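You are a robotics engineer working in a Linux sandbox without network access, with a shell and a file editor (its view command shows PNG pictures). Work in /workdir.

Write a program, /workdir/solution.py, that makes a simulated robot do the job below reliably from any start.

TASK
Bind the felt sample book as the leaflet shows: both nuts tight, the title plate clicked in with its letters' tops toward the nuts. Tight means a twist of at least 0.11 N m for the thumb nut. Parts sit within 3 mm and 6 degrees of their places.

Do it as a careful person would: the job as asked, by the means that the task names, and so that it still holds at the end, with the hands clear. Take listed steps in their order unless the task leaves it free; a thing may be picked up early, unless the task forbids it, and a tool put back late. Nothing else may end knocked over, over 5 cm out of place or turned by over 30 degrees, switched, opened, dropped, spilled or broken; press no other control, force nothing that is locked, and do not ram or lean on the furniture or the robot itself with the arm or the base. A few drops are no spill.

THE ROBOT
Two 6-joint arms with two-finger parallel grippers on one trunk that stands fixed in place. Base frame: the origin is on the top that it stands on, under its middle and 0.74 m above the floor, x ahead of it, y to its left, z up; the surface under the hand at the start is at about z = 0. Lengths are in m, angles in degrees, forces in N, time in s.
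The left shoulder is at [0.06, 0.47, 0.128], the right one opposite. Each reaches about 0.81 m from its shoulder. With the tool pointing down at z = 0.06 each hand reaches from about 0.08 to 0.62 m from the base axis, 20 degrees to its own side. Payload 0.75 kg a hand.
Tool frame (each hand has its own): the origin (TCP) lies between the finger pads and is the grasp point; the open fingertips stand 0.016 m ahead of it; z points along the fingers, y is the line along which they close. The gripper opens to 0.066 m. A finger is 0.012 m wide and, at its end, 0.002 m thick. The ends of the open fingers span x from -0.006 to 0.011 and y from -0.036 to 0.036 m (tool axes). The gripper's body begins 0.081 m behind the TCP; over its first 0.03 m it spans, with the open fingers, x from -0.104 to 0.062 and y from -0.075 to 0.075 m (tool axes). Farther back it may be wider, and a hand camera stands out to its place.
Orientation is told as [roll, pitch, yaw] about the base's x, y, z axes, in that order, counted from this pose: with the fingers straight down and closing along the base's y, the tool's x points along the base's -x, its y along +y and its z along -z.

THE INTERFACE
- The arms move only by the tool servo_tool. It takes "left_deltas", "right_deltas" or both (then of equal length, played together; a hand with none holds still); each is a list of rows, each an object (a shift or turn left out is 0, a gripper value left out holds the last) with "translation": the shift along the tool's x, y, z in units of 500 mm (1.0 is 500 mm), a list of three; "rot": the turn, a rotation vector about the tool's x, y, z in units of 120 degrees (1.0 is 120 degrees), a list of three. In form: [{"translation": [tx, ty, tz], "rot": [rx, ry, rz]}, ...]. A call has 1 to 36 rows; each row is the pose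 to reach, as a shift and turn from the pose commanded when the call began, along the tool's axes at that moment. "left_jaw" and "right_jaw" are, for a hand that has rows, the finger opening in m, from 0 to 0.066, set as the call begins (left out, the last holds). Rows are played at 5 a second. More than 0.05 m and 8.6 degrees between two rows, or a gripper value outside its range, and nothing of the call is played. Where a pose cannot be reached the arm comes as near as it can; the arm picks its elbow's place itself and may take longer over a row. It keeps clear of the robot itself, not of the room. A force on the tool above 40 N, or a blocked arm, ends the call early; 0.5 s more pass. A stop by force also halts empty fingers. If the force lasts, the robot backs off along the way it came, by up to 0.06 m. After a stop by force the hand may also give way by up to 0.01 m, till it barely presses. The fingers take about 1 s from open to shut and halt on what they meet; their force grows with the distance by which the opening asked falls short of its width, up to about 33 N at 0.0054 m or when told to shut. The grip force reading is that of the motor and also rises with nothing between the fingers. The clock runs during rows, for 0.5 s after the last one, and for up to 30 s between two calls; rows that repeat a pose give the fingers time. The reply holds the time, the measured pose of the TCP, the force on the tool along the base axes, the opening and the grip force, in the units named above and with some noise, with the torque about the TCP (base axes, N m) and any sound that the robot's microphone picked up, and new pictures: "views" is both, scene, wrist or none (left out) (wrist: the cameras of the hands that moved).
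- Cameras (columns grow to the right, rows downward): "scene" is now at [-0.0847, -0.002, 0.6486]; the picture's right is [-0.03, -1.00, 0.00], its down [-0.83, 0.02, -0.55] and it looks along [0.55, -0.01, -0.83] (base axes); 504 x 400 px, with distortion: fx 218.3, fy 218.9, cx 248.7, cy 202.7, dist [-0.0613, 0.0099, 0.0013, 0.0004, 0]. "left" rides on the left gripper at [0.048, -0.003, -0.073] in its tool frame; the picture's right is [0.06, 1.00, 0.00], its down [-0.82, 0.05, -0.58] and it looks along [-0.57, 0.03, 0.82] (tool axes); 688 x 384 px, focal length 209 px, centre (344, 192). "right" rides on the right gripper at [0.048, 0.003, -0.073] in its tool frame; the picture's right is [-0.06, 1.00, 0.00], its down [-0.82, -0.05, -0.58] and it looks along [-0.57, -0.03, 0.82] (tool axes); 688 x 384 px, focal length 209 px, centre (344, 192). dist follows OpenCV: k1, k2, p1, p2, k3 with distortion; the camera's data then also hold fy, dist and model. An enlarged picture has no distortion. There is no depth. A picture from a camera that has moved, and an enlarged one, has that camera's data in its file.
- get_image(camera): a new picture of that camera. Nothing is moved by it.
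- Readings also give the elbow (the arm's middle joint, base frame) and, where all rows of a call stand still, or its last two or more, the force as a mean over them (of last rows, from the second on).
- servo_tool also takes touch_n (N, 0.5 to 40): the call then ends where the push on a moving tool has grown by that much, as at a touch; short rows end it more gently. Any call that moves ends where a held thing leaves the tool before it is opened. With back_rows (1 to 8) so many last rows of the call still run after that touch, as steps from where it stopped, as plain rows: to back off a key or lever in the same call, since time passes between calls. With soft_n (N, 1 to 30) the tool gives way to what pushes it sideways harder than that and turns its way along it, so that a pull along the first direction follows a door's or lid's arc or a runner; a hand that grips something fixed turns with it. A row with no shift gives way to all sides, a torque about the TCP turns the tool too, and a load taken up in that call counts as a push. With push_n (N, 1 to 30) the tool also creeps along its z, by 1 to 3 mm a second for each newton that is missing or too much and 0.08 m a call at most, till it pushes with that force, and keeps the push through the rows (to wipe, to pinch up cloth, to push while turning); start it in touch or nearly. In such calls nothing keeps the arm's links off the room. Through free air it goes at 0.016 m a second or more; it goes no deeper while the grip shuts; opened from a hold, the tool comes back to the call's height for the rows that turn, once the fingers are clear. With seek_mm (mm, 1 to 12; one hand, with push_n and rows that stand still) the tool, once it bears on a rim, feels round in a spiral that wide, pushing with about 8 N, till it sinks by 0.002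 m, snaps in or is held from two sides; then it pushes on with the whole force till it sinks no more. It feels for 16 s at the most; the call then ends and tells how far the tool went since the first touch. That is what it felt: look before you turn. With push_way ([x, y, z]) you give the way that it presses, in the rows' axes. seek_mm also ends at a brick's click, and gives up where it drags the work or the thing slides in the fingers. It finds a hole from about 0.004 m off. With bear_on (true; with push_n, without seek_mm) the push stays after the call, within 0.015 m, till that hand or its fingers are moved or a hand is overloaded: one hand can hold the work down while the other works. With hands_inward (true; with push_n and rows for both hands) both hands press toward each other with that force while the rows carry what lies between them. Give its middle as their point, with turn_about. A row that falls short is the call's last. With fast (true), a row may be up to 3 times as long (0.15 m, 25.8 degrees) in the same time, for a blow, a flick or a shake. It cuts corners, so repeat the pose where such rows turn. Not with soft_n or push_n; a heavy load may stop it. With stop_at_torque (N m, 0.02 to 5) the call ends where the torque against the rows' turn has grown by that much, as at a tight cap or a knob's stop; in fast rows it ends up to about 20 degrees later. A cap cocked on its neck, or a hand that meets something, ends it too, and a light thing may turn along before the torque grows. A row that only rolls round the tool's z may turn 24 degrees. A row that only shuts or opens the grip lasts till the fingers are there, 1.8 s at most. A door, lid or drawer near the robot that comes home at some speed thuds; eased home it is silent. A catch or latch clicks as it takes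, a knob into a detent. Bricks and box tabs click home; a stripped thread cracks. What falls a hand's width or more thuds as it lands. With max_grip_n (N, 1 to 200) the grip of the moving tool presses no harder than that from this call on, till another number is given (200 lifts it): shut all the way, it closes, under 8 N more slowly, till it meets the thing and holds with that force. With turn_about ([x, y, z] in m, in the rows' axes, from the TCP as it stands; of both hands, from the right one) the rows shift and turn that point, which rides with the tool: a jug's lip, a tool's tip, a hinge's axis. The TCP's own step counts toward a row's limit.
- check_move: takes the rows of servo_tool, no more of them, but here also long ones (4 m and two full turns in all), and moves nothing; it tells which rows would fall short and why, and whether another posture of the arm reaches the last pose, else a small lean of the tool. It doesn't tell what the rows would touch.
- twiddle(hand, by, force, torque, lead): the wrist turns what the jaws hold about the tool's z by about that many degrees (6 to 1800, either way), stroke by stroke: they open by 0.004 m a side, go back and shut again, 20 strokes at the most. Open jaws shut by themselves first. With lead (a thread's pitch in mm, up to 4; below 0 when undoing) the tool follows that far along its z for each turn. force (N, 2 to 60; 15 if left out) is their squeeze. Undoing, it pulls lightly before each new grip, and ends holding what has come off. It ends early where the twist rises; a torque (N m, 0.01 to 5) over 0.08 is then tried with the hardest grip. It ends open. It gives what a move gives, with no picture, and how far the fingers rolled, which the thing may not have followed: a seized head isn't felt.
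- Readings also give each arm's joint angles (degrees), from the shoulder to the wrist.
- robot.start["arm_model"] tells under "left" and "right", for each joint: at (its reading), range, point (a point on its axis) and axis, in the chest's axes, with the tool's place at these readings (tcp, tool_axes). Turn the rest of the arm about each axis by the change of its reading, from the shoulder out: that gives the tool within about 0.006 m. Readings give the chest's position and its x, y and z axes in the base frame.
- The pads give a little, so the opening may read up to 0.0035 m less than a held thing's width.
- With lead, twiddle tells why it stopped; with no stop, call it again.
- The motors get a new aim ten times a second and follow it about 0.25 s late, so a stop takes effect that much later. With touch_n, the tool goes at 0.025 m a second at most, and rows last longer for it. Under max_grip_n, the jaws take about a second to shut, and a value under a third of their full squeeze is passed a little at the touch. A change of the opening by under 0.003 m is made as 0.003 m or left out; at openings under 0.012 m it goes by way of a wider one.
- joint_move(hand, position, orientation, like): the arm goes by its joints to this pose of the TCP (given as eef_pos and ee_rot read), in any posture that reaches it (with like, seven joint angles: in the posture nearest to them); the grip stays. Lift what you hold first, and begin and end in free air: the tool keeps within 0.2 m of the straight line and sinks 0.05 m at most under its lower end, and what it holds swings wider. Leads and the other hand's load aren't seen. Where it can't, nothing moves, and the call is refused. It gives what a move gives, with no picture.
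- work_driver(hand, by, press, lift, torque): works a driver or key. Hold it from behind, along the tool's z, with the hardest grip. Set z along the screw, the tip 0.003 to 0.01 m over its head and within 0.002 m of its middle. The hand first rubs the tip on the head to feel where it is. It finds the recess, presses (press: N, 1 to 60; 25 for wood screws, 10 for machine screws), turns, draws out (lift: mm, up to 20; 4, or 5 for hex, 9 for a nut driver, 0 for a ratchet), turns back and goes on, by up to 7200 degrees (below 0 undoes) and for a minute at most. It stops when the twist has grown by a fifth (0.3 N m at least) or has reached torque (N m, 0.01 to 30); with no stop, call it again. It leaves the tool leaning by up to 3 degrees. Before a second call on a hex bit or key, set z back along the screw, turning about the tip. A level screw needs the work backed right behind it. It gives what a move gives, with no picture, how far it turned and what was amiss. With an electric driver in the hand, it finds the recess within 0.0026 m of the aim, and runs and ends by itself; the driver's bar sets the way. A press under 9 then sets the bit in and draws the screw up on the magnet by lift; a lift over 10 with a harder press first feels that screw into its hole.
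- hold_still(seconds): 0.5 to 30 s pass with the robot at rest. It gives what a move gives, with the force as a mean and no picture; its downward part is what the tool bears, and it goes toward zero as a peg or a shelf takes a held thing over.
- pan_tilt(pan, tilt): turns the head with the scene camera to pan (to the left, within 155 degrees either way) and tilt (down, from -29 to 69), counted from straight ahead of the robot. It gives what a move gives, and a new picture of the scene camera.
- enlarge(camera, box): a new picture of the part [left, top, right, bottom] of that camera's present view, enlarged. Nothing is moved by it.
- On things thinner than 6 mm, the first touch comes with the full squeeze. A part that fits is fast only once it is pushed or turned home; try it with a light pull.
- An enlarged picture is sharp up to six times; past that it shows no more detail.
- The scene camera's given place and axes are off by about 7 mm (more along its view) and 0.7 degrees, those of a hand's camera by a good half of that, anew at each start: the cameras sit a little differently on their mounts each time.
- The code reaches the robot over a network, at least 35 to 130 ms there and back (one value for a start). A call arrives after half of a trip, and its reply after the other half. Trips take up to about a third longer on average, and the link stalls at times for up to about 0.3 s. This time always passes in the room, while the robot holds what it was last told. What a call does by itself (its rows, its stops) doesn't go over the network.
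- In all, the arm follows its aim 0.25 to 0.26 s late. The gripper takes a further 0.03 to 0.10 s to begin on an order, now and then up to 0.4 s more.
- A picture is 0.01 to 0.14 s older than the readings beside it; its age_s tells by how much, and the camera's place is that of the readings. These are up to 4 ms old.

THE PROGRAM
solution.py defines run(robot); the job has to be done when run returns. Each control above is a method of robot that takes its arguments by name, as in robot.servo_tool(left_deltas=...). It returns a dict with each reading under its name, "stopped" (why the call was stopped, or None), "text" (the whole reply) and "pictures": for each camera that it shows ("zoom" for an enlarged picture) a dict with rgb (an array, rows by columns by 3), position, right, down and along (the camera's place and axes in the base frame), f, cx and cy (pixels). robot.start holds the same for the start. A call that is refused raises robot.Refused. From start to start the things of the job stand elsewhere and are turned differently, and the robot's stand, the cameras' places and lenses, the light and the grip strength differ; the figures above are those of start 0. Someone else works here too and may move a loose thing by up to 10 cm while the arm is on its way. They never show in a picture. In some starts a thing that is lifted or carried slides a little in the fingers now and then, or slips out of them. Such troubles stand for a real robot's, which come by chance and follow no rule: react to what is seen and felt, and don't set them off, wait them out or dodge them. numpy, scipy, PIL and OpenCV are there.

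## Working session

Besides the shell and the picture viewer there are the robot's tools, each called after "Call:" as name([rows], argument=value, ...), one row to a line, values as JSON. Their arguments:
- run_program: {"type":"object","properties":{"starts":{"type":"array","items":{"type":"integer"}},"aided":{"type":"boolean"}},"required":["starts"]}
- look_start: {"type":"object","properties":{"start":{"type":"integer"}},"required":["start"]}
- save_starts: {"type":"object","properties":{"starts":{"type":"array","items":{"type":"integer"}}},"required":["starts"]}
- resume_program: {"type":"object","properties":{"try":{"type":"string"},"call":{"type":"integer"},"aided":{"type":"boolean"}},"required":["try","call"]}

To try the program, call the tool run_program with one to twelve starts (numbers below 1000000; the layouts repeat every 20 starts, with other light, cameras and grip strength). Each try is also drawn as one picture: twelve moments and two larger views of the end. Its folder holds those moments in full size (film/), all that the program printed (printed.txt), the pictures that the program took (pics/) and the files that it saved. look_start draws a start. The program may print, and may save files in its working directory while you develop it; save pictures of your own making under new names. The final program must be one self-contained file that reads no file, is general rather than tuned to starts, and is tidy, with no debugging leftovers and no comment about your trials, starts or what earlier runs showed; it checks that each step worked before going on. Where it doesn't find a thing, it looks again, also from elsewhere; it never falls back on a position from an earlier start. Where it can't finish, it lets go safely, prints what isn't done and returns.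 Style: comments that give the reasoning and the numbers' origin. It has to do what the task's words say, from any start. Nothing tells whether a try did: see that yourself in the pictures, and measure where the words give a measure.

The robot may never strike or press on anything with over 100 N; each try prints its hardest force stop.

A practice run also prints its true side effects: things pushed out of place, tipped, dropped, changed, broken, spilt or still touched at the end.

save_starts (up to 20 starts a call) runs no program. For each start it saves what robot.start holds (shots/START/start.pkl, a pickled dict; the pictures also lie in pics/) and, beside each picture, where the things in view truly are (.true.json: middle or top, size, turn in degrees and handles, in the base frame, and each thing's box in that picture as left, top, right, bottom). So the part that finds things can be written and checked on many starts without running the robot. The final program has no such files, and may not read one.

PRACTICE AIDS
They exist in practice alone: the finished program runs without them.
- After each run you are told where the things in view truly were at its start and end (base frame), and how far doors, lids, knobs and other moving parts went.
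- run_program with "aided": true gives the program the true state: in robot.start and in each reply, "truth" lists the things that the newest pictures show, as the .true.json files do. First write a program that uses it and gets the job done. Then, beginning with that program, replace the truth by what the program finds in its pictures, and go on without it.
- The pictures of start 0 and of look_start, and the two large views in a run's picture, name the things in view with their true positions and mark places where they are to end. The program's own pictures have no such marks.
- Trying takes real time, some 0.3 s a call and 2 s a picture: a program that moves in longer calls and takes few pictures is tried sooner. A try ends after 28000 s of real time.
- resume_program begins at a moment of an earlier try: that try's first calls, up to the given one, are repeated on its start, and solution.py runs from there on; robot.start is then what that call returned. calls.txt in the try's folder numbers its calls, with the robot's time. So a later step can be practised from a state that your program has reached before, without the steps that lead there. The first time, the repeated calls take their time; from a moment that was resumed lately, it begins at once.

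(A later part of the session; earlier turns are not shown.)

Call:
run_program(starts=[104,105,106,107,108,109,110,111,112,119])

```text
start 104: the program ran to its end; ended at 909 s after 733 calls; force stops 0; side effects: none; picture: runs/049_start104/film.png
truly, at the start (base frame, m): green sample leaf middle [0.275, 0.214, 0.022], turned -90.0 degrees; spacer strip middle [0.275, 0.375, 0.022], turned -90.0 degrees; blue sample leaf middle [0.455, -0.136, 0.022], turned -90.0 degrees; spacer strip middle [0.365, 0.375, 0.022], turned -90.0 degrees; red sample leaf middle [0.455, 0.214, 0.022], turned -90.0 degrees; spacer strip middle [0.455, 0.375, 0.022], turned -90.0 degrees; yellow sample leaf middle [0.275, -0.136, 0.022], turned -90.0 degrees; spacer strip middle [0.275, -0.295, 0.022], turned -90.0 degrees; pink sample leaf middle [0.365, 0.214, 0.022], turned -90.0 degrees; spacer strip middle [0.365, -0.295, 0.022], turned -90.0 degrees; front cover middle [0.365, -0.131, 0.023], turned -90.0 degrees; thumb nut middle [0.503, 0.069, 0.019], turned 41.0 degrees; thumb nut middle [0.361, 0.05, 0.019], turned 50.0 degrees; title plate middle [0.465, 0.04, 0.023], turned -90.0 degrees; back cover middle [0.305, 0.04, 0.033], turned -90.0 degrees; sample book kit board middle [0.365, 0.04, 0.01], turned -90.0 degrees
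truly, at the end (base frame, m): green sample leaf middle [0.305, 0.037, 0.019], turned -90.0 degrees; spacer strip middle [0.322, 0.039, 0.02], turned -90.0 degrees; blue sample leaf middle [0.305, 0.037, 0.024], turned -91.0 degrees; spacer strip middle [0.323, 0.039, 0.025], turned -91.0 degrees; red sample leaf middle [0.304, 0.037, 0.029], turned -91.0 degrees; spacer strip middle [0.323, 0.039, 0.03], turned -91.0 degrees; yellow sample leaf middle [0.305, 0.037, 0.034], turned -91.0 degrees; spacer strip middle [0.323, 0.039, 0.035], turned -91.0 degrees; pink sample leaf middle [0.305, 0.037, 0.039], turned -90.0 degrees; spacer strip middle [0.323, 0.039, 0.04], turned -91.0 degrees; front cover middle [0.305, 0.043, 0.044], turned -90.0 degrees; thumb nut middle [0.323, 0.079, 0.051], turned -17.0 degrees; thumb nut middle [0.323, -0.001, 0.051], turned -45.0 degrees; title plate middle [0.296, 0.043, 0.048], turned -90.0 degrees; back cover middle [0.305, 0.039, 0.033], turned -90.0 degrees; sample book kit board middle [0.365, 0.04, 0.01], turned -90.0 degrees
The book is bound.
real 1189 cpu 54

start 105: the program ran to its end; ended at 968 s after 737 calls; force stops 0; side effects: none; picture: runs/049_start105/film.png
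truly, at the start (base frame, m): green sample leaf middle [0.275, 0.164, 0.022], turned -90.0 degrees; spacer strip middle [0.275, 0.325, 0.022], turned -90.0 degrees; blue sample leaf middle [0.455, -0.186, 0.022], turned -90.0 degrees; spacer strip middle [0.365, 0.325, 0.022], turned -90.0 degrees; red sample leaf middle [0.455, 0.164, 0.022], turned -90.0 degrees; spacer strip middle [0.455, 0.325, 0.022], turned -90.0 degrees; yellow sample leaf middle [0.275, -0.186, 0.022], turned -90.0 degrees; spacer strip middle [0.275, -0.345, 0.022], turned -90.0 degrees; pink sample leaf middle [0.365, 0.164, 0.022], turned -90.0 degrees; spacer strip middle [0.365, -0.345, 0.022], turned -90.0 degrees; front cover middle [0.365, -0.181, 0.023], turned -90.0 degrees; thumb nut middle [0.383, 0.006, 0.019], turned 89.0 degrees; thumb nut middle [0.465, -0.081, 0.019], turned 46.0 degrees; title plate middle [0.465, -0.01, 0.023], turned -90.0 degrees; back cover middle [0.305, -0.01, 0.033], turned -90.0 degrees; sample book kit board middle [0.365, -0.01, 0.01], turned -90.0 degrees
truly, at the end (base frame, m): green sample leaf middle [0.304, -0.01, 0.019], turned -90.0 degrees; blue sample leaf middle [0.305, -0.01, 0.024], turned -90.0 degrees; red sample leaf middle [0.304, -0.011, 0.029], turned -90.0 degrees; yellow sample leaf middle [0.304, -0.012, 0.034], turned -90.0 degrees; pink sample leaf middle [0.304, -0.011, 0.039], turned -90.0 degrees; front cover middle [0.304, -0.005, 0.044], turned -91.0 degrees; thumb nut middle [0.322, 0.03, 0.051], turned -132.0 degrees; thumb nut middle [0.322, -0.05, 0.051], turned 36.0 degrees; title plate middle [0.295, -0.005, 0.048], turned -91.0 degrees; back cover middle [0.304, -0.01, 0.033], turned -90.0 degrees;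 sample book kit board middle [0.365, -0.01, 0.01], turned -90.0 degrees
The book is bound.
real 1255 cpu 49

start 106: the program ran to its end; ended at 1164 s after 751 calls; force stops 9, the hardest at 50 N; side effects: none; picture: runs/049_start106/film.png
truly, at the start (base frame, m): green sample leaf middle [0.275, 0.114, 0.022], turned -90.0 degrees; spacer strip middle [0.275, 0.275, 0.022], turned -90.0 degrees; blue sample leaf middle [0.455, -0.236, 0.022], turned -90.0 degrees; spacer strip middle [0.365, 0.275, 0.022], turned -90.0 degrees; red sample leaf middle [0.455, 0.114, 0.022], turned -90.0 degrees; spacer strip middle [0.455, 0.275, 0.022], turned -90.0 degrees; yellow sample leaf middle [0.275, -0.236, 0.022], turned -90.0 degrees; spacer strip middle [0.275, -0.395, 0.022], turned -90.0 degrees; pink sample leaf middle [0.365, 0.114, 0.022], turned -90.0 degrees; spacer strip middle [0.365, -0.395, 0.022], turned -90.0 degrees; front cover middle [0.365, -0.231, 0.023], turned -90.0 degrees; thumb nut middle [0.423, -0.029, 0.019], turned -172.0 degrees; thumb nut middle [0.387, -0.145, 0.019], turned 150.0 degrees; title plate middle [0.465, -0.06, 0.023], turned -90.0 degrees; back cover middle [0.305, -0.06, 0.033], turned -90.0 degrees; sample book kit board middle [0.365, -0.06, 0.01], turned -90.0 degrees
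truly, at the end (base frame, m): green sample leaf middle [0.299, -0.055, 0.019], turned 152.0 degrees; spacer strip middle [0.292, -0.072, 0.02], turned 152.0 degrees; blue sample leaf middle [0.299, -0.055, 0.024], turned 152.0 degrees; spacer strip middle [0.292, -0.072, 0.025], turned 152.0 degrees; red sample leaf middle [0.299, -0.055, 0.029], turned 152.0 degrees; spacer strip middle [0.292, -0.072, 0.03], turned 152.0 degrees; yellow sample leaf middle [0.299, -0.055, 0.034], turned 152.0 degrees; spacer strip middle [0.291, -0.071, 0.035], turned 152.0 degrees; pink sample leaf middle [0.298, -0.055, 0.039], turned 152.0 degrees; spacer strip middle [0.291, -0.071, 0.04], turned 152.0 degrees; front cover middle [0.303, -0.057, 0.044], turned 153.0 degrees; thumb nut middle [0.327, -0.091, 0.051], turned -107.0 degrees; thumb nut middle [0.387, -0.145, 0.019], turned 150.0 degrees; title plate middle [0.465, -0.06, 0.023], turned -90.0 degrees; back cover middle [0.3, -0.056, 0.033], turned 152.0 degrees; sample book kit board middle [0.365, -0.06, 0.01], turned -90.0 degrees
thumb nut: it is not on its post
thumb nut: stopped in row 3 (right hand): the held thing left the tool; the commanded pose is now the measured one
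thumb nut: it is not on its post
thumb nut: stopped in row 7 (right hand): the force on the tool passed its limit at 45 N (the readings are from after the stop); the commanded pose is now the measured one
thumb nut: stopped in row 7 (right hand): the force on the tool passed its limit at 50 N (the readings are from after the stop); the commanded pose is now the measured one
thumb nut: stopped in row 6 (right hand): the force on the tool passed its limit at 50 N (the readings are from after the stop); the commanded pose is now the measured one
thumb nut: stopped in row 7 (right hand): the force on the tool passed its limit at 46 N (the readings are from after the stop); the commanded pose is now the measured one
thumb nut: stopped in row 7 (right hand): the force on the tool passed its limit at 50 N (the readings are from after the stop); the commanded pose is now the measured one
thumb nut: stopped in row 7 (right hand): the force on the tool passed its limit at 45 N (the readings are from after the stop); the commanded pose is now the measured one
thumb nut: stopped in row 7 (right hand): the force on the tool passed its limit at 48 N (the readings are from after the stop); the commanded pose is now the measured one
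thumb nut: stopped in row 7 (right hand): the force on the tool passed its limit at 48 N (the readings are from after the stop); the commanded pose is now the measured one
thumb nut: stopped in row 7 (right hand): the force on the tool passed its limit at 48 N (the readings are from after the stop); the commanded pose is now the measured one
Stopped: the thumb nut could not be put in place. Not done: thumb nut, thumb nut, title plate
real 1337 cpu 240

start 107: the program ran to its end; ended at 1200 s after 925 calls; force stops 0; side effects: none; picture: runs/049_start107/film.png
truly, at the start (base frame, m): green sample leaf middle [0.275, 0.164, 0.022], turned -90.0 degrees; spacer strip middle [0.275, 0.325, 0.022], turned -90.0 degrees; blue sample leaf middle [0.455, -0.186, 0.022], turned -90.0 degrees; spacer strip middle [0.365, 0.325, 0.022], turned -90.0 degrees; red sample leaf middle [0.455, 0.164, 0.022], turned -90.0 degrees; spacer strip middle [0.455, 0.325, 0.022], turned -90.0 degrees; yellow sample leaf middle [0.275, -0.186, 0.022], turned -90.0 degrees; spacer strip middle [0.275, -0.345, 0.022], turned -90.0 degrees; pink sample leaf middle [0.365, 0.164, 0.022], turned -90.0 degrees; spacer strip middle [0.365, -0.345, 0.022], turned -90.0 degrees; front cover middle [0.365, -0.181, 0.023], turned -90.0 degrees; thumb nut middle [0.449, 0.06, 0.019], turned -132.0 degrees; thumb nut middle [0.4, 0.072, 0.019], turned -149.0 degrees; title plate middle [0.465, -0.01, 0.023], turned -90.0 degrees; back cover middle [0.305, -0.01, 0.033], turned -90.0 degrees; sample book kit board middle [0.365, -0.01, 0.01], turned -90.0 degrees
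truly, at the end (base frame, m): green sample leaf middle [0.304, -0.013, 0.019], turned -90.0 degrees; spacer strip middle [0.322, -0.01, 0.02], turned -90.0 degrees; blue sample leaf middle [0.304, -0.012, 0.024], turned -90.0 degrees; spacer strip middle [0.322, -0.01, 0.025], turned -90.0 degrees; red sample leaf middle [0.304, -0.012, 0.029], turned -90.0 degrees; spacer strip middle [0.322, -0.011, 0.03], turned -90.0 degrees; yellow sample leaf middle [0.304, -0.013, 0.034], turned -90.0 degrees; spacer strip middle [0.322, -0.011, 0.035], turned -90.0 degrees; pink sample leaf middle [0.304, -0.013, 0.039], turned -90.0 degrees; spacer strip middle [0.322, -0.012, 0.04], turned -90.0 degrees; front cover middle [0.304, -0.007, 0.044], turned -90.0 degrees; thumb nut middle [0.323, 0.029, 0.051], turned -177.0 degrees; thumb nut middle [0.323, -0.051, 0.051], turned 161.0 degrees; title plate middle [0.295, -0.007, 0.048], turned -90.0 degrees; back cover middle [0.305, -0.011, 0.033], turned -90.0 degrees; sample book kit board middle [0.365, -0.01, 0.01], turned -90.0 degrees
title plate: it is not where it was
title plate: it does not click
title plate: it does not click
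title plate: it is not where it was
The book is bound.
real 1422 cpu 102

start 108: the program ran to its end; ended at 844 s after 665 calls; force stops 0; side effects: none; picture: runs/049_start108/film.png
truly, at the start (base frame, m): green sample leaf middle [0.275, 0.164, 0.022], turned -90.0 degrees; spacer strip middle [0.275, 0.325, 0.022], turned -90.0 degrees; blue sample leaf middle [0.455, -0.186, 0.022], turned -90.0 degrees; spacer strip middle [0.365, 0.325, 0.022], turned -90.0 degrees; red sample leaf middle [0.455, 0.164, 0.022], turned -90.0 degrees; spacer strip middle [0.455, 0.325, 0.022], turned -90.0 degrees; yellow sample leaf middle [0.275, -0.186, 0.022], turned -90.0 degrees; spacer strip middle [0.275, -0.345, 0.022], turned -90.0 degrees; pink sample leaf middle [0.365, 0.164, 0.022], turned -90.0 degrees; spacer strip middle [0.365, -0.345, 0.022], turned -90.0 degrees; front cover middle [0.365, -0.181, 0.023], turned -90.0 degrees; thumb nut middle [0.485, 0.068, 0.019], turned 78.0 degrees; thumb nut middle [0.43, -0.072, 0.019], turned -56.0 degrees; title plate middle [0.465, -0.01, 0.023], turned -90.0 degrees; back cover middle [0.305, -0.01, 0.033], turned -90.0 degrees; sample book kit board middle [0.365, -0.01, 0.01], turned -90.0 degrees
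truly, at the end (base frame, m): green sample leaf middle [0.304, -0.012, 0.019], turned -90.0 degrees; blue sample leaf middle [0.304, -0.012, 0.024], turned -90.0 degrees; red sample leaf middle [0.304, -0.012, 0.029], turned -90.0 degrees; yellow sample leaf middle [0.305, -0.012, 0.034], turned -90.0 degrees; pink sample leaf middle [0.305, -0.012, 0.039], turned -90.0 degrees; front cover middle [0.305, -0.007, 0.044], turned -90.0 degrees; thumb nut middle [0.322, -0.051, 0.051], turned -7.0 degrees; thumb nut middle [0.322, 0.029, 0.051], turned -78.0 degrees; title plate middle [0.296, -0.007, 0.048], turned -91.0 degrees; back cover middle [0.304, -0.011, 0.033], turned -90.0 degrees; sample book kit board middle [0.365, -0.01, 0.01], turned -90.0 degrees
The book is bound.
real 1119 cpu 49

start 109: the program ran to its end; ended at 869 s after 673 calls; force stops 0; side effects: none; picture: runs/049_start109/film.png
truly, at the start (base frame, m): green sample leaf middle [0.275, 0.164, 0.022], turned -90.0 degrees; spacer strip middle [0.275, 0.325, 0.022], turned -90.0 degrees; blue sample leaf middle [0.455, -0.186, 0.022], turned -90.0 degrees; spacer strip middle [0.365, 0.325, 0.022], turned -90.0 degrees; red sample leaf middle [0.455, 0.164, 0.022], turned -90.0 degrees; spacer strip middle [0.455, 0.325, 0.022], turned -90.0 degrees; yellow sample leaf middle [0.275, -0.186, 0.022], turned -90.0 degrees; spacer strip middle [0.275, -0.345, 0.022], turned -90.0 degrees; pink sample leaf middle [0.365, 0.164, 0.022], turned -90.0 degrees; spacer strip middle [0.365, -0.345, 0.022], turned -90.0 degrees; front cover middle [0.365, -0.181, 0.023], turned -90.0 degrees; thumb nut middle [0.432, -0.089, 0.019], turned -44.0 degrees; title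 plate middle [0.465, -0.01, 0.023], turned -90.0 degrees; back cover middle [0.305, -0.01, 0.033], turned -90.0 degrees; sample book kit board middle [0.365, -0.01, 0.01], turned -90.0 degrees; leaflet middle [0.625, -0.01, 0.133], turned -90.0 degrees
truly, at the end (base frame, m): green sample leaf middle [0.304, -0.01, 0.019], turned -90.0 degrees; blue sample leaf middle [0.304, -0.01, 0.024], turned -90.0 degrees; red sample leaf middle [0.304, -0.01, 0.029], turned -90.0 degrees; yellow sample leaf middle [0.305, -0.01, 0.034], turned -90.0 degrees; pink sample leaf middle [0.304, -0.01, 0.039], turned -90.0 degrees; front cover middle [0.304, -0.006, 0.044], turned -90.0 degrees; thumb nut middle [0.322, 0.03, 0.051], turned -176.0 degrees; thumb nut middle [0.322, -0.05, 0.051], turned -63.0 degrees; title plate middle [0.295, -0.006, 0.048], turned -90.0 degrees; back cover middle [0.304, -0.01, 0.033], turned -90.0 degrees; sample book kit board middle [0.365, -0.01, 0.01], turned -90.0 degrees
The book is bound.
real 1046 cpu 49

start 110: the program ran to its end; ended at 1165 s after 841 calls; force stops 0; side effects: none; picture: runs/049_start110/film.png
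truly, at the start (base frame, m): green sample leaf middle [0.275, 0.214, 0.022], turned -90.0 degrees; spacer strip middle [0.275, 0.375, 0.022], turned -90.0 degrees; blue sample leaf middle [0.455, -0.136, 0.022], turned -90.0 degrees; spacer strip middle [0.365, 0.375, 0.022], turned -90.0 degrees; red sample leaf middle [0.455, 0.214, 0.022], turned -90.0 degrees; spacer strip middle [0.455, 0.375, 0.022], turned -90.0 degrees; yellow sample leaf middle [0.275, -0.136, 0.022], turned -90.0 degrees; spacer strip middle [0.275, -0.295, 0.022], turned -90.0 degrees; pink sample leaf middle [0.365, 0.214, 0.022], turned -90.0 degrees; spacer strip middle [0.365, -0.295, 0.022], turned -90.0 degrees; front cover middle [0.365, -0.131, 0.023], turned -90.0 degrees; thumb nut middle [0.524, -0.004, 0.011], turned 2.0 degrees; thumb nut middle [0.397, 0.106, 0.019], turned 5.0 degrees; title plate middle [0.465, 0.04, 0.023], turned -90.0 degrees; back cover middle [0.305, 0.04, 0.033], turned -90.0 degrees; sample book kit board middle [0.365, 0.04, 0.01], turned -90.0 degrees
truly, at the end (base frame, m): green sample leaf middle [0.305, 0.037, 0.019], turned -91.0 degrees; blue sample leaf middle [0.306, 0.038, 0.024], turned -91.0 degrees; red sample leaf middle [0.306, 0.038, 0.029], turned -91.0 degrees; yellow sample leaf middle [0.306, 0.038, 0.034], turned -91.0 degrees; pink sample leaf middle [0.306, 0.038, 0.039], turned -91.0 degrees; front cover middle [0.306, 0.044, 0.044], turned -91.0 degrees; thumb nut middle [0.524, -0.004, 0.011], turned 2.0 degrees; thumb nut middle [0.324, 0.079, 0.051], turned -26.0 degrees; title plate middle [0.465, 0.039, 0.023], turned -90.0 degrees; back cover middle [0.305, 0.039, 0.033], turned -91.0 degrees; sample book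 kit board middle [0.365, 0.039, 0.01], turned -90.0 degrees
green leaf: it catches on the posts
green leaf: stopped in row 4 (left hand): the held thing left the tool; the commanded pose is now the measured one
front cover: it does not lie in its seat
thumb nut: no grip reaches it
thumb nut: no grip reaches it
thumb nut: no grip reaches it
thumb nut: no grip reaches it
thumb nut: no grip reaches it
thumb nut: no grip reaches it
thumb nut: no grip reaches it
thumb nut: no grip reaches it
thumb nut: no grip reaches it
thumb nut: no grip reaches it
thumb nut: no grip reaches it
thumb nut: no grip reaches it
Stopped: the thumb nut could not be put in place. Not done: thumb nut, title plate
real 1296 cpu 131

start 111: the program ran to its end; ended at 1251 s after 996 calls; force stops 0; side effects: none; picture: runs/049_start111/film.png
truly, at the start (base frame, m): green sample leaf middle [0.275, 0.214, 0.022], turned -90.0 degrees; spacer strip middle [0.275, 0.375, 0.022], turned -90.0 degrees; blue sample leaf middle [0.455, -0.136, 0.022], turned -90.0 degrees; spacer strip middle [0.365, 0.375, 0.022], turned -90.0 degrees; red sample leaf middle [0.455, 0.214, 0.022], turned -90.0 degrees; spacer strip middle [0.455, 0.375, 0.022], turned -90.0 degrees; yellow sample leaf middle [0.275, -0.136, 0.022], turned -90.0 degrees; spacer strip middle [0.275, -0.295, 0.022], turned -90.0 degrees; pink sample leaf middle [0.365, 0.214, 0.022], turned -90.0 degrees; spacer strip middle [0.365, -0.295, 0.022], turned -90.0 degrees; front cover middle [0.365, -0.131, 0.023], turned -90.0 degrees; thumb nut middle [0.386, -0.031, 0.019], turned 52.0 degrees; thumb nut middle [0.475, -0.044, 0.019], turned -7.0 degrees; title plate middle [0.465, 0.04, 0.023],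 turned -90.0 degrees; sample book kit board middle [0.365, 0.04, 0.01], turned -90.0 degrees; back cover middle [0.305, 0.04, 0.033], turned -90.0 degrees
truly, at the end (base frame, m): green sample leaf middle [0.302, 0.033, 0.021], turned -92.0 degrees; spacer strip middle [0.32, 0.034, 0.022], turned -92.0 degrees; blue sample leaf middle [0.302, 0.033, 0.026], turned -92.0 degrees; spacer strip middle [0.321, 0.034, 0.027], turned -92.0 degrees; red sample leaf middle [0.302, 0.033, 0.031], turned -92.0 degrees; spacer strip middle [0.321, 0.035, 0.032], turned 88.0 degrees; yellow sample leaf middle [0.303, 0.033, 0.036], turned -92.0 degrees; spacer strip middle [0.321, 0.034, 0.037], turned -93.0 degrees; pink sample leaf middle [0.302, 0.033, 0.041], turned -93.0 degrees; spacer strip middle [0.321, 0.034, 0.042], turned -93.0 degrees; front cover middle [0.303, 0.039, 0.046], turned -93.0 degrees; thumb nut middle [0.318, -0.006, 0.054], turned 37.0 degrees; thumb nut middle [0.322, 0.074, 0.052], turned -34.0 degrees; title plate middle [0.294, 0.039, 0.049], turned -94.0 degrees; back cover middle [0.302, 0.035, 0.035], turned -93.0 degrees; sample book kit board middle [0.365, 0.039, 0.01], turned -90.0 degrees
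spacer 2: it catches on the posts
spacer 3: stopped in row 5 (left hand): the held thing left the tool; the commanded pose is now the measured one
The book is bound.
real 1525 cpu 64

start 112: the program ran to its end; ended at 12655 s after 3973 calls; force stops 2, the hardest at 42 N; side effects: none; picture: runs/049_start112/film.png
truly, at the start (base frame, m): green sample leaf middle [0.275, 0.164, 0.022], turned -90.0 degrees; spacer strip middle [0.275, 0.325, 0.022], turned -90.0 degrees; blue sample leaf middle [0.455, -0.186, 0.022], turned -90.0 degrees; spacer strip middle [0.365, 0.325, 0.022], turned -90.0 degrees; red sample leaf middle [0.455, 0.164, 0.022], turned -90.0 degrees; spacer strip middle [0.455, 0.325, 0.022], turned -90.0 degrees; yellow sample leaf middle [0.275, -0.186, 0.022], turned -90.0 degrees; spacer strip middle [0.275, -0.345, 0.022], turned -90.0 degrees; pink sample leaf middle [0.365, 0.164, 0.022], turned -90.0 degrees; spacer strip middle [0.365, -0.345, 0.022], turned -90.0 degrees; front cover middle [0.365, -0.181, 0.023], turned -90.0 degrees; thumb nut middle [0.477, -0.079, 0.019], turned 68.0 degrees; thumb nut middle [0.437, 0.047, 0.019], turned 71.0 degrees; title plate middle [0.465, -0.01, 0.023], turned -90.0 degrees; back cover middle [0.305, -0.01, 0.033], turned -90.0 degrees; sample book kit board middle [0.365, -0.01, 0.01], turned -90.0 degrees
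truly, at the end (base frame, m): green sample leaf middle [0.404, -0.046, 0.026], turned -30.0 degrees; spacer strip middle [0.412, -0.029, 0.026], turned -30.0 degrees; blue sample leaf middle [0.403, -0.045, 0.031], turned -30.0 degrees; spacer strip middle [0.41, -0.029, 0.031], turned -30.0 degrees; red sample leaf middle [0.403, -0.045, 0.036], turned -30.0 degrees; spacer strip middle [0.411, -0.029, 0.036], turned -30.0 degrees; yellow sample leaf middle [0.403, -0.045, 0.041], turned -30.0 degrees; spacer strip middle [0.411, -0.028, 0.041], turned -30.0 degrees; pink sample leaf middle [0.403, -0.044, 0.046], turned -30.0 degrees; spacer strip middle [0.412, -0.027, 0.045], turned -30.0 degrees; front cover middle [0.399, -0.04, 0.05], turned -30.0 degrees; thumb nut middle [0.445, -0.046, 0.059], turned 168.0 degrees; thumb nut middle [0.376, -0.006, 0.058], turned 97.0 degrees; title plate middle [0.478, -0.034, 0.022], turned -90.0 degrees; back cover middle [0.402, -0.043, 0.04], turned -30.0 degrees; sample book kit board middle [0.365, -0.01, 0.01], turned -90.0 degrees
thumb nut: it does not go on
thumb nut: stopped in row 3 (left hand): the force on the tool passed its limit at 42 N (the readings are from after the stop); the commanded pose is now the measured one
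thumb nut: the thumb nut is nowhere to be seen
thumb nut: the thumb nut is nowhere to be seen
thumb nut: the thumb nut is nowhere to be seen
thumb nut: the thumb nut is nowhere to be seen
thumb nut: the thumb nut is nowhere to be seen
thumb nut: the thumb nut is nowhere to be seen
thumb nut: the thumb nut is nowhere to be seen
thumb nut: the thumb nut is nowhere to be seen
thumb nut: stopped in row 3 (right hand): the force on the tool passed its limit at 40 N (the readings are from after the stop); the commanded pose is now the measured one
thumb nut: the thumb nut is nowhere to be seen
Stopped: the thumb nut could not be put in place. Not done: thumb nut, title plate
real 11268 cpu 5557

start 119: the program ran to its end; ended at 965 s after 770 calls; force stops 0; side effects: none; picture: runs/049_start119/film.png
truly, at the start (base frame, m): green sample leaf middle [0.275, 0.164, 0.022], turned -90.0 degrees; spacer strip middle [0.275, 0.325, 0.022], turned -90.0 degrees; blue sample leaf middle [0.455, -0.186, 0.022], turned -90.0 degrees; spacer strip middle [0.365, 0.325, 0.022], turned -90.0 degrees; red sample leaf middle [0.455, 0.164, 0.022], turned -90.0 degrees; spacer strip middle [0.455, 0.325, 0.022], turned -90.0 degrees; yellow sample leaf middle [0.275, -0.186, 0.022], turned -90.0 degrees; spacer strip middle [0.275, -0.345, 0.022], turned -90.0 degrees; pink sample leaf middle [0.365, 0.164, 0.022], turned -90.0 degrees; spacer strip middle [0.365, -0.345, 0.022], turned -90.0 degrees; front cover middle [0.365, -0.181, 0.023], turned -90.0 degrees; thumb nut middle [0.369, -0.013, 0.019], turned -135.0 degrees; title plate middle [0.465, -0.01, 0.023], turned -90.0 degrees; back cover middle [0.305, -0.01, 0.033], turned -90.0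 degrees; sample book kit board middle [0.365, -0.01, 0.01], turned -90.0 degrees; leaflet middle [0.625, -0.01, 0.133], turned -90.0 degrees
truly, at the end (base frame, m): green sample leaf middle [0.305, -0.012, 0.019], turned -90.0 degrees; blue sample leaf middle [0.305, -0.012, 0.024], turned -90.0 degrees; red sample leaf middle [0.304, -0.012, 0.029], turned -90.0 degrees; yellow sample leaf middle [0.304, -0.013, 0.034], turned -90.0 degrees; pink sample leaf middle [0.304, -0.013, 0.039], turned -90.0 degrees; front cover middle [0.304, -0.008, 0.044], turned -90.0 degrees; thumb nut middle [0.323, -0.051, 0.051], turned -148.0 degrees; thumb nut middle [0.322, 0.029, 0.051], turned -66.0 degrees; title plate middle [0.295, -0.008, 0.048], turned -90.0 degrees; back cover middle [0.304, -0.011, 0.033], turned -90.0 degrees; sample book kit board middle [0.365, -0.01, 0.01], turned -90.0 degrees
The book is bound.
real 1179 cpu 56
```

```bash
cd /workdir; python tools/summ2.py 049 | grep -v "b1l1$" | cut -c1-400
```

```text
## 049_start104
   green leaf b1l3
   red leaf b3l3
   yellow leaf b1l2
   pink leaf b1l3
   front cover b1l2
   thumb nut b1l0 s13d2
   thumb nut b1l0 s11d0
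   title plate !The book is bound.! !real 1189 cpu 54! b1l0
## 049_start105
   green leaf b1l2
   spacer 2 b1l2
   spacer 3 b2l1
   spacer 5 b1l2
   thumb nut b1l0 s10d0
   thumb nut b1l0 s10d2
   title plate !The book is bound.! !real 1255 cpu 49! b1l0
## 049_start106
   spacer 2 b1l3
   spacer 3 b5l1
   front cover b1l2
   thumb nut !it is not on its post! STOP533 !stopped in row 3 (right hand): the held thing left the tool;! seen27x61@0deg[338,-80,45] !it is not on its post! STOP675 !stopped in row 7 (right hand): the force on the tool passed ! STOP684 !stopped in row 7 (right hand): the force on the tool passed ! STOP693 !stopped in row 6 (right hand): the force on the tool passed ! STOP702 !stopped in row 7 (r
## 049_start107
   spacer 1 b1l6
   spacer 2 b1l2
   spacer 3 b2l1
   yellow leaf b1l2
   spacer 4 b2l1
   front cover b1l9
   thumb nut b1l0 s11d2
   thumb nut b1l0 s10d1
   title plate !it is not where it was! seen3x122@0deg[474,-14,19] !it does not click! seen2x65@3deg[304,-15,47] !it does not click! seen2x83@5deg[302,-17,50] !it is not where it was! seen2x120@0deg[305,-13,46] !The book is bound.! !real 1422 cpu 102! b3l0
## 049_start108
   red leaf b1l2
   pink leaf b1l2
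   thumb nut b1l0 s11d1
   thumb nut b1l0 s10d1
   title plate !The book is bound.! !real 1119 cpu 49! b1l0
## 049_start109
   red leaf b1l2
   spacer 4 b1l3
   spacer 5 b1l3
   thumb nut b1l0 s10d0
   thumb nut b1l0 s10d1
   title plate !The book is bound.! !real 1046 cpu 49! b1l0
## 049_start110
   green leaf !it catches on the posts! STOP140 !stopped in row 4 (left hand): the held thing left the tool; ! seen1x190@0deg[290,211,20] b2l25
   spacer 2 b1l2
   red leaf b1l3
   spacer 3 b1l5
   pink leaf b2l3
   thumb nut b1l0 s14d1
   thumb nut !no grip reaches it! seen1x93@143deg[516,-8,17] !no grip reaches it! seen1x95@142deg[516,-8,18] !no grip reaches it! seen1x85@143deg[516,-8,18] !no grip reaches it! seen2x148@144deg[515,-10,19] !no grip reaches it! seen1x92@142deg[516,-8,18] !no grip reaches it! seen1x91@142deg[516,-8,18] !no grip reaches it! seen1x87@143deg[515,-9,20] !no grip reaches it! seen2x141@143deg[514,-10,19]
## 049_start111
   green leaf b2l1
   spacer 1 b1l2
   spacer 2 !it catches on the posts! seen2x178@0deg[380,366,20] b2l21
   front cover b1l2
   thumb nut b1l0 s10d0
   thumb nut b1l0 s11d0
   title plate !The book is bound.! !real 1525 cpu 64! b1l0
## 049_start112
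   spacer 1 b1l4
   spacer 4 b2l1
   front cover b1l2
   thumb nut b1l0 s10d1
   thumb nut !it does not go on! STOP637 !stopped in row 3 (left hand): the force on the tool passed i! seen96x-8@88deg[397,-56,22] !the thumb nut is nowhere to be seen! seen140x-4@136deg[527,-52,28] !the thumb nut is nowhere to be seen! seen148x1@131deg[538,-54,21] !the thumb nut is nowhere to be seen! seen148x2@76deg[513,-53,22] !the thumb nut is nowhere to be seen! seen156x-4@48deg[528,-61,13] 
## 049_start119
   blue leaf b1l2
   spacer 2 b2l1
   red leaf b2l1
   yellow leaf b1l3
   pink leaf b2l1
   thumb nut b1l0 s13d2
   thumb nut b2l0 s10d1
   title plate !The book is bound.! !real 1179 cpu 56! b1l0
```

```bash
cd /workdir; sed -n '/== thumb nut/,$p' runs/049_start106/trace.txt | cut -c1-220 | head -70
```

```text
== thumb nut
  look 63 call 355 right blur 1.0 met 0.96 of 313 back cover:5/12 thumb nut:52/52 thumb nut:0/0
  shut 0.0168 [   2.11    2.45    6.34 1000.  ]
  look 64 call 364 right blur 0.8 met 0.98 of 387 back cover:8/9 thumb nut:40/43 thumb nut:0/0
   back moved [ 0.27 -0.13 -0.05 -0.03 -0.02  0.01] grip [-0.99  0.19  1.26 -0.21 -1.27 -0.07]
   beside [ 6.89 11.94  6.07  1.14 -0.52  0.12] [1.3, 2.2, 0.3]
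   aligned [ 0.26 -0.02  3.39  0.06  0.    0.18] [-0.7, -0.8, -2.1]
   engaged [ 0.19  0.39 -2.75 -0.2   0.58 -0.85] [-3.2, -4.3, -1.9]
  look 65 call 367 right blur 0.6 met 0.98 of 423 back cover:0/0 thumb nut:38/44 thumb nut:20/20
   back moved [-0.07 -0.65 -0.05 -0.03 -0.02  0.17] grip [-0.15 -0.22 -0.05  0.   -1.78  0.02]
   seen [ 0.41  0.32 -2.47  1.32 -0.23 -0.95] [-3.2, -4.3, -1.9]
  look 66 call 370 right blur 0.5 met 0.98 of 424 back cover:0/0 thumb nut:43/50 thumb nut:0/0
  lies True 0.82 [ 0.04  0.04  1.17  0.08  0.03 -0.01]
CHECKPOINT 370 nut on
  look 67 call 372 right blur 1.5 met 0.96 of 470 back cover:35/43 thumb nut:46/46 thumb nut:52/60
  look 68 call 375 right blur 0.6 met 0.98 of 500 back cover:28/31 thumb nut:33/39 thumb nut:0/0
  look 69 call 378 right blur 0.6 met 0.88 of 497 back cover:3/42 thumb nut:34/48 thumb nut:34/37
  look 70 call 381 right blur 0.4 met 0.94 of 359 back cover:13/19 thumb nut:34/44 thumb nut:19/19
   friction [-0.04 -0.02  0.02  0.03  0.02  0.03] [-0.69 -0.08  0.02  0.08 -0.21 -0.07]
  look 71 call 383 right blur 0.4 met 0.95 of 472 back cover:38/45 thumb nut:41/47 thumb nut:56/61
   stroke nut -5.5 miss [-0.88 -1.05  1.44] went [-1.49  0.68 -0.11] 0.0168 [0.04 0.01 0.01 0.02 0.04 0.03 0.01 0.01 0.01]
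  look 72 call 398 right blur 0.5 met 0.89 of 421 back cover:40/47 thumb nut:39/54 thumb nut:59/70
   dry [-0.41  2.21  0.28]
  look 73 call 402 right blur 0.4 met 0.90 of 403 back cover:37/45 thumb nut:47/52 thumb nut:55/69
   stroke nut -5.9 miss [-0.83  0.58 -0.07] went [ 0.35 -0.18 -0.8 ] 0.0168 [ 0.02  0.02  0.04  0.03 -0.02  0.03  0.04  0.04  0.07]
  look 74 call 416 right blur 0.3 met 0.90 of 421 back cover:38/45 thumb nut:40/52 thumb nut:58/70
   stroke nut -7.0 miss [-0.32 -0.23 -2.25] went [ 0.47 -0.01 -0.61] 0.0168 [ 0.01  0.    0.01  0.02 -0.    0.03  0.03 -0.03  0.02]
  look 75 call 430 right blur 0.3 met 0.89 of 422 back cover:36/45 thumb nut:41/50 thumb nut:58/71
   stroke nut -7.7 miss [-0.16 -0.21 -2.45] went [ 0.97 -0.42 -0.67] 0.0168 [ 0.    0.01 -0.   -0.02  0.03  0.04 -0.02 -0.01  0.01]
  look 76 call 444 right blur 0.3 met 0.90 of 418 back cover:36/45 thumb nut:48/52 thumb nut:59/73
   stroke nut -8.0 miss [-0.36 -0.13 -2.14] went [ 0.57 -0.35 -0.77] 0.0164 [ 0.05 -0.01 -0.    0.02 -0.01  0.01  0.    0.03  0.04]
  look 77 call 458 right blur 0.3 met 0.90 of 411 back cover:36/44 thumb nut:46/55 thumb nut:56/68
   stroke nut -8.6 miss [-0.64 -0.37 -2.96] went [-0.02 -0.5  -0.81] 0.0164 [ 0.02  0.02 -0.01  0.02  0.01  0.01 -0.    0.04  0.03]
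  look 78 call 472 right blur 0.3 met 0.88 of 411 back cover:39/48 thumb nut:42/52 thumb nut:58/70
   stroke nut -9.0 miss [-0.25  0.15 -1.91] went [ 0.93 -0.27 -0.69] 0.0157 [ 0.04  0.04  0.01  0.02 -0.    0.05  0.04  0.04 -0.01]
  look 79 call 486 right blur 0.3 met 0.88 of 399 back cover:38/44 thumb nut:46/56 thumb nut:55/70
   stroke nut -9.7 miss [ 0.25 -0.31 -0.38] went [ 0.96 -0.48 -0.54] 0.0157 [-0.02  0.02  0.04  0.03 -0.03  0.05  0.05  0.09  0.08  0.14  0.15  0.14]
  look 80 call 503 right blur 0.4 met 0.61 of 494 back cover:42/48 thumb nut:5/52 thumb nut:59/80
thumb nut: it is not on its post
  look 81 call 508 right blur 1.3 met 0.84 of 608 back cover:11/76 thumb nut:47/62 thumb nut:78/80
  look 82 call 510 right blur 0.8 met 0.97 of 463 back cover:0/0 thumb nut:34/48 thumb nut:33/34
  shut 0.0157 [   2.94    3.51    5.52 1000.  ]
  look 83 call 527 right blur 1.4 met 0.47 of 575 back cover:0/41 thumb nut:53/72 thumb nut:77/81
   back moved [-0.    0.03 -0.    0.   -0.    0.03] grip [-1.57 -0.1  -0.5   0.07 -8.38  0.04]
   beside [10.28 12.77  8.9   7.31 -5.34  0.25] [1.6, 2.4, -1.3]
  STOPPED 533 servo_tool stopped in row 3 (right hand): the held thing left the tool; the commanded pose is now the measured one
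thumb nut: stopped in row 3 (right hand): the held thing left the tool; the commanded pose is now the measured one
  look 84 call 538 right blur 0.8 met 0.77 of 477 back cover:0/9 thumb nut:26/26
  candidate [348.09 -67.    20.  ] 7.4872246
  look 85 call 540 right blur 2.4 met 0.16 of 341 back cover:0/18 thumb nut:16/16
  ways [(27, 145), (10, 146), (-5, 63), (-6, 148)] [336.57 -79.58  56.75]
  look 86 call 542 right blur 2.9 met 0.31 of 473 back cover:0/27 thumb nut:22/23
  ways [(3, 57), (3, 144), (2, 48), (1, 141), (0, 48), (-1, 142), (-2, 51), (-3, 138)] [366.26 -46.86  16.72]
  look 87 call 544 right blur 2.6 met 0.34 of 492 back cover:0/22 thumb nut:40/40
  ways [(31, 0), (27, 0), (6, 61), (5, 59), (0, 97), (0, 62), (-3, 62), (-3, 154)] [336.67 -76.12  42.02]
  look 88 call 546 right blur 2.8 met 0.24 of 488 back cover:1/33 thumb nut:47/60
  ways [(12, 48), (2, 146), (-2, 58), (-4, 142), (-8, 141), (-10, 82), (-11, 143), (-18, 104)] [386.19 -83.89  17.42]
  look 89 call 548 right blur 1.0 met 0.79 of 461 back cover:0/5 thumb nut:39/39
  candidate [339.25 -79.75  20.  ] 5.3768587
  look 90 call 550 right blur 2.7 met 0.13 of 395 back cover:0/25 thumb nut:42/48
  ways [(-20, 81), (-26, 88), (-29, 58), (-30, 58), (-31, 50), (-35, 106), (-35, 54), (-35, 135)] [355.6  -79.55  21.71]
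  look 91 call 552 right blur 2.9 met 0.33 of 477 back cover:0/23 thumb nut:29/38
  ways [(4, 146), (3, 46), (-3, 50), (-4, 94), (-5, 143), (-6, 54), (-11, 143), (-15, 100)] [378.27 -35.    27.07]
  look 92 call 554 right blur 2.5 met 0.39 of 485 back cover:0/23 thumb nut:72/72
  ways [(25, 0), (12, 92), (11, 133), (10, 0), (9, 61), (9, 67), (8, 61), (7, 179)] [338.64 -79.86  45.07]
  look 93 call 556 right blur 2.8 met 0.25 of 467 back cover:1/28 thumb nut:43/55
  ways [(-1, 48), (-2, 54), (-3, 146), (-5, 141), (-9, 141), (-17, 104), (-18, 97), (-19, 99)] [388.05 -80.7   17.58]
  look 94 call 558 right blur 0.9 met 0.72 of 488 back cover:0/20 thumb nut:27/27
  candidate [336.25 -59.75  20.  ] 4.572836
  look 95 call 560 right blur 2.6 met 0.11 of 373 back cover:0/23 thumb nut:0/0
```

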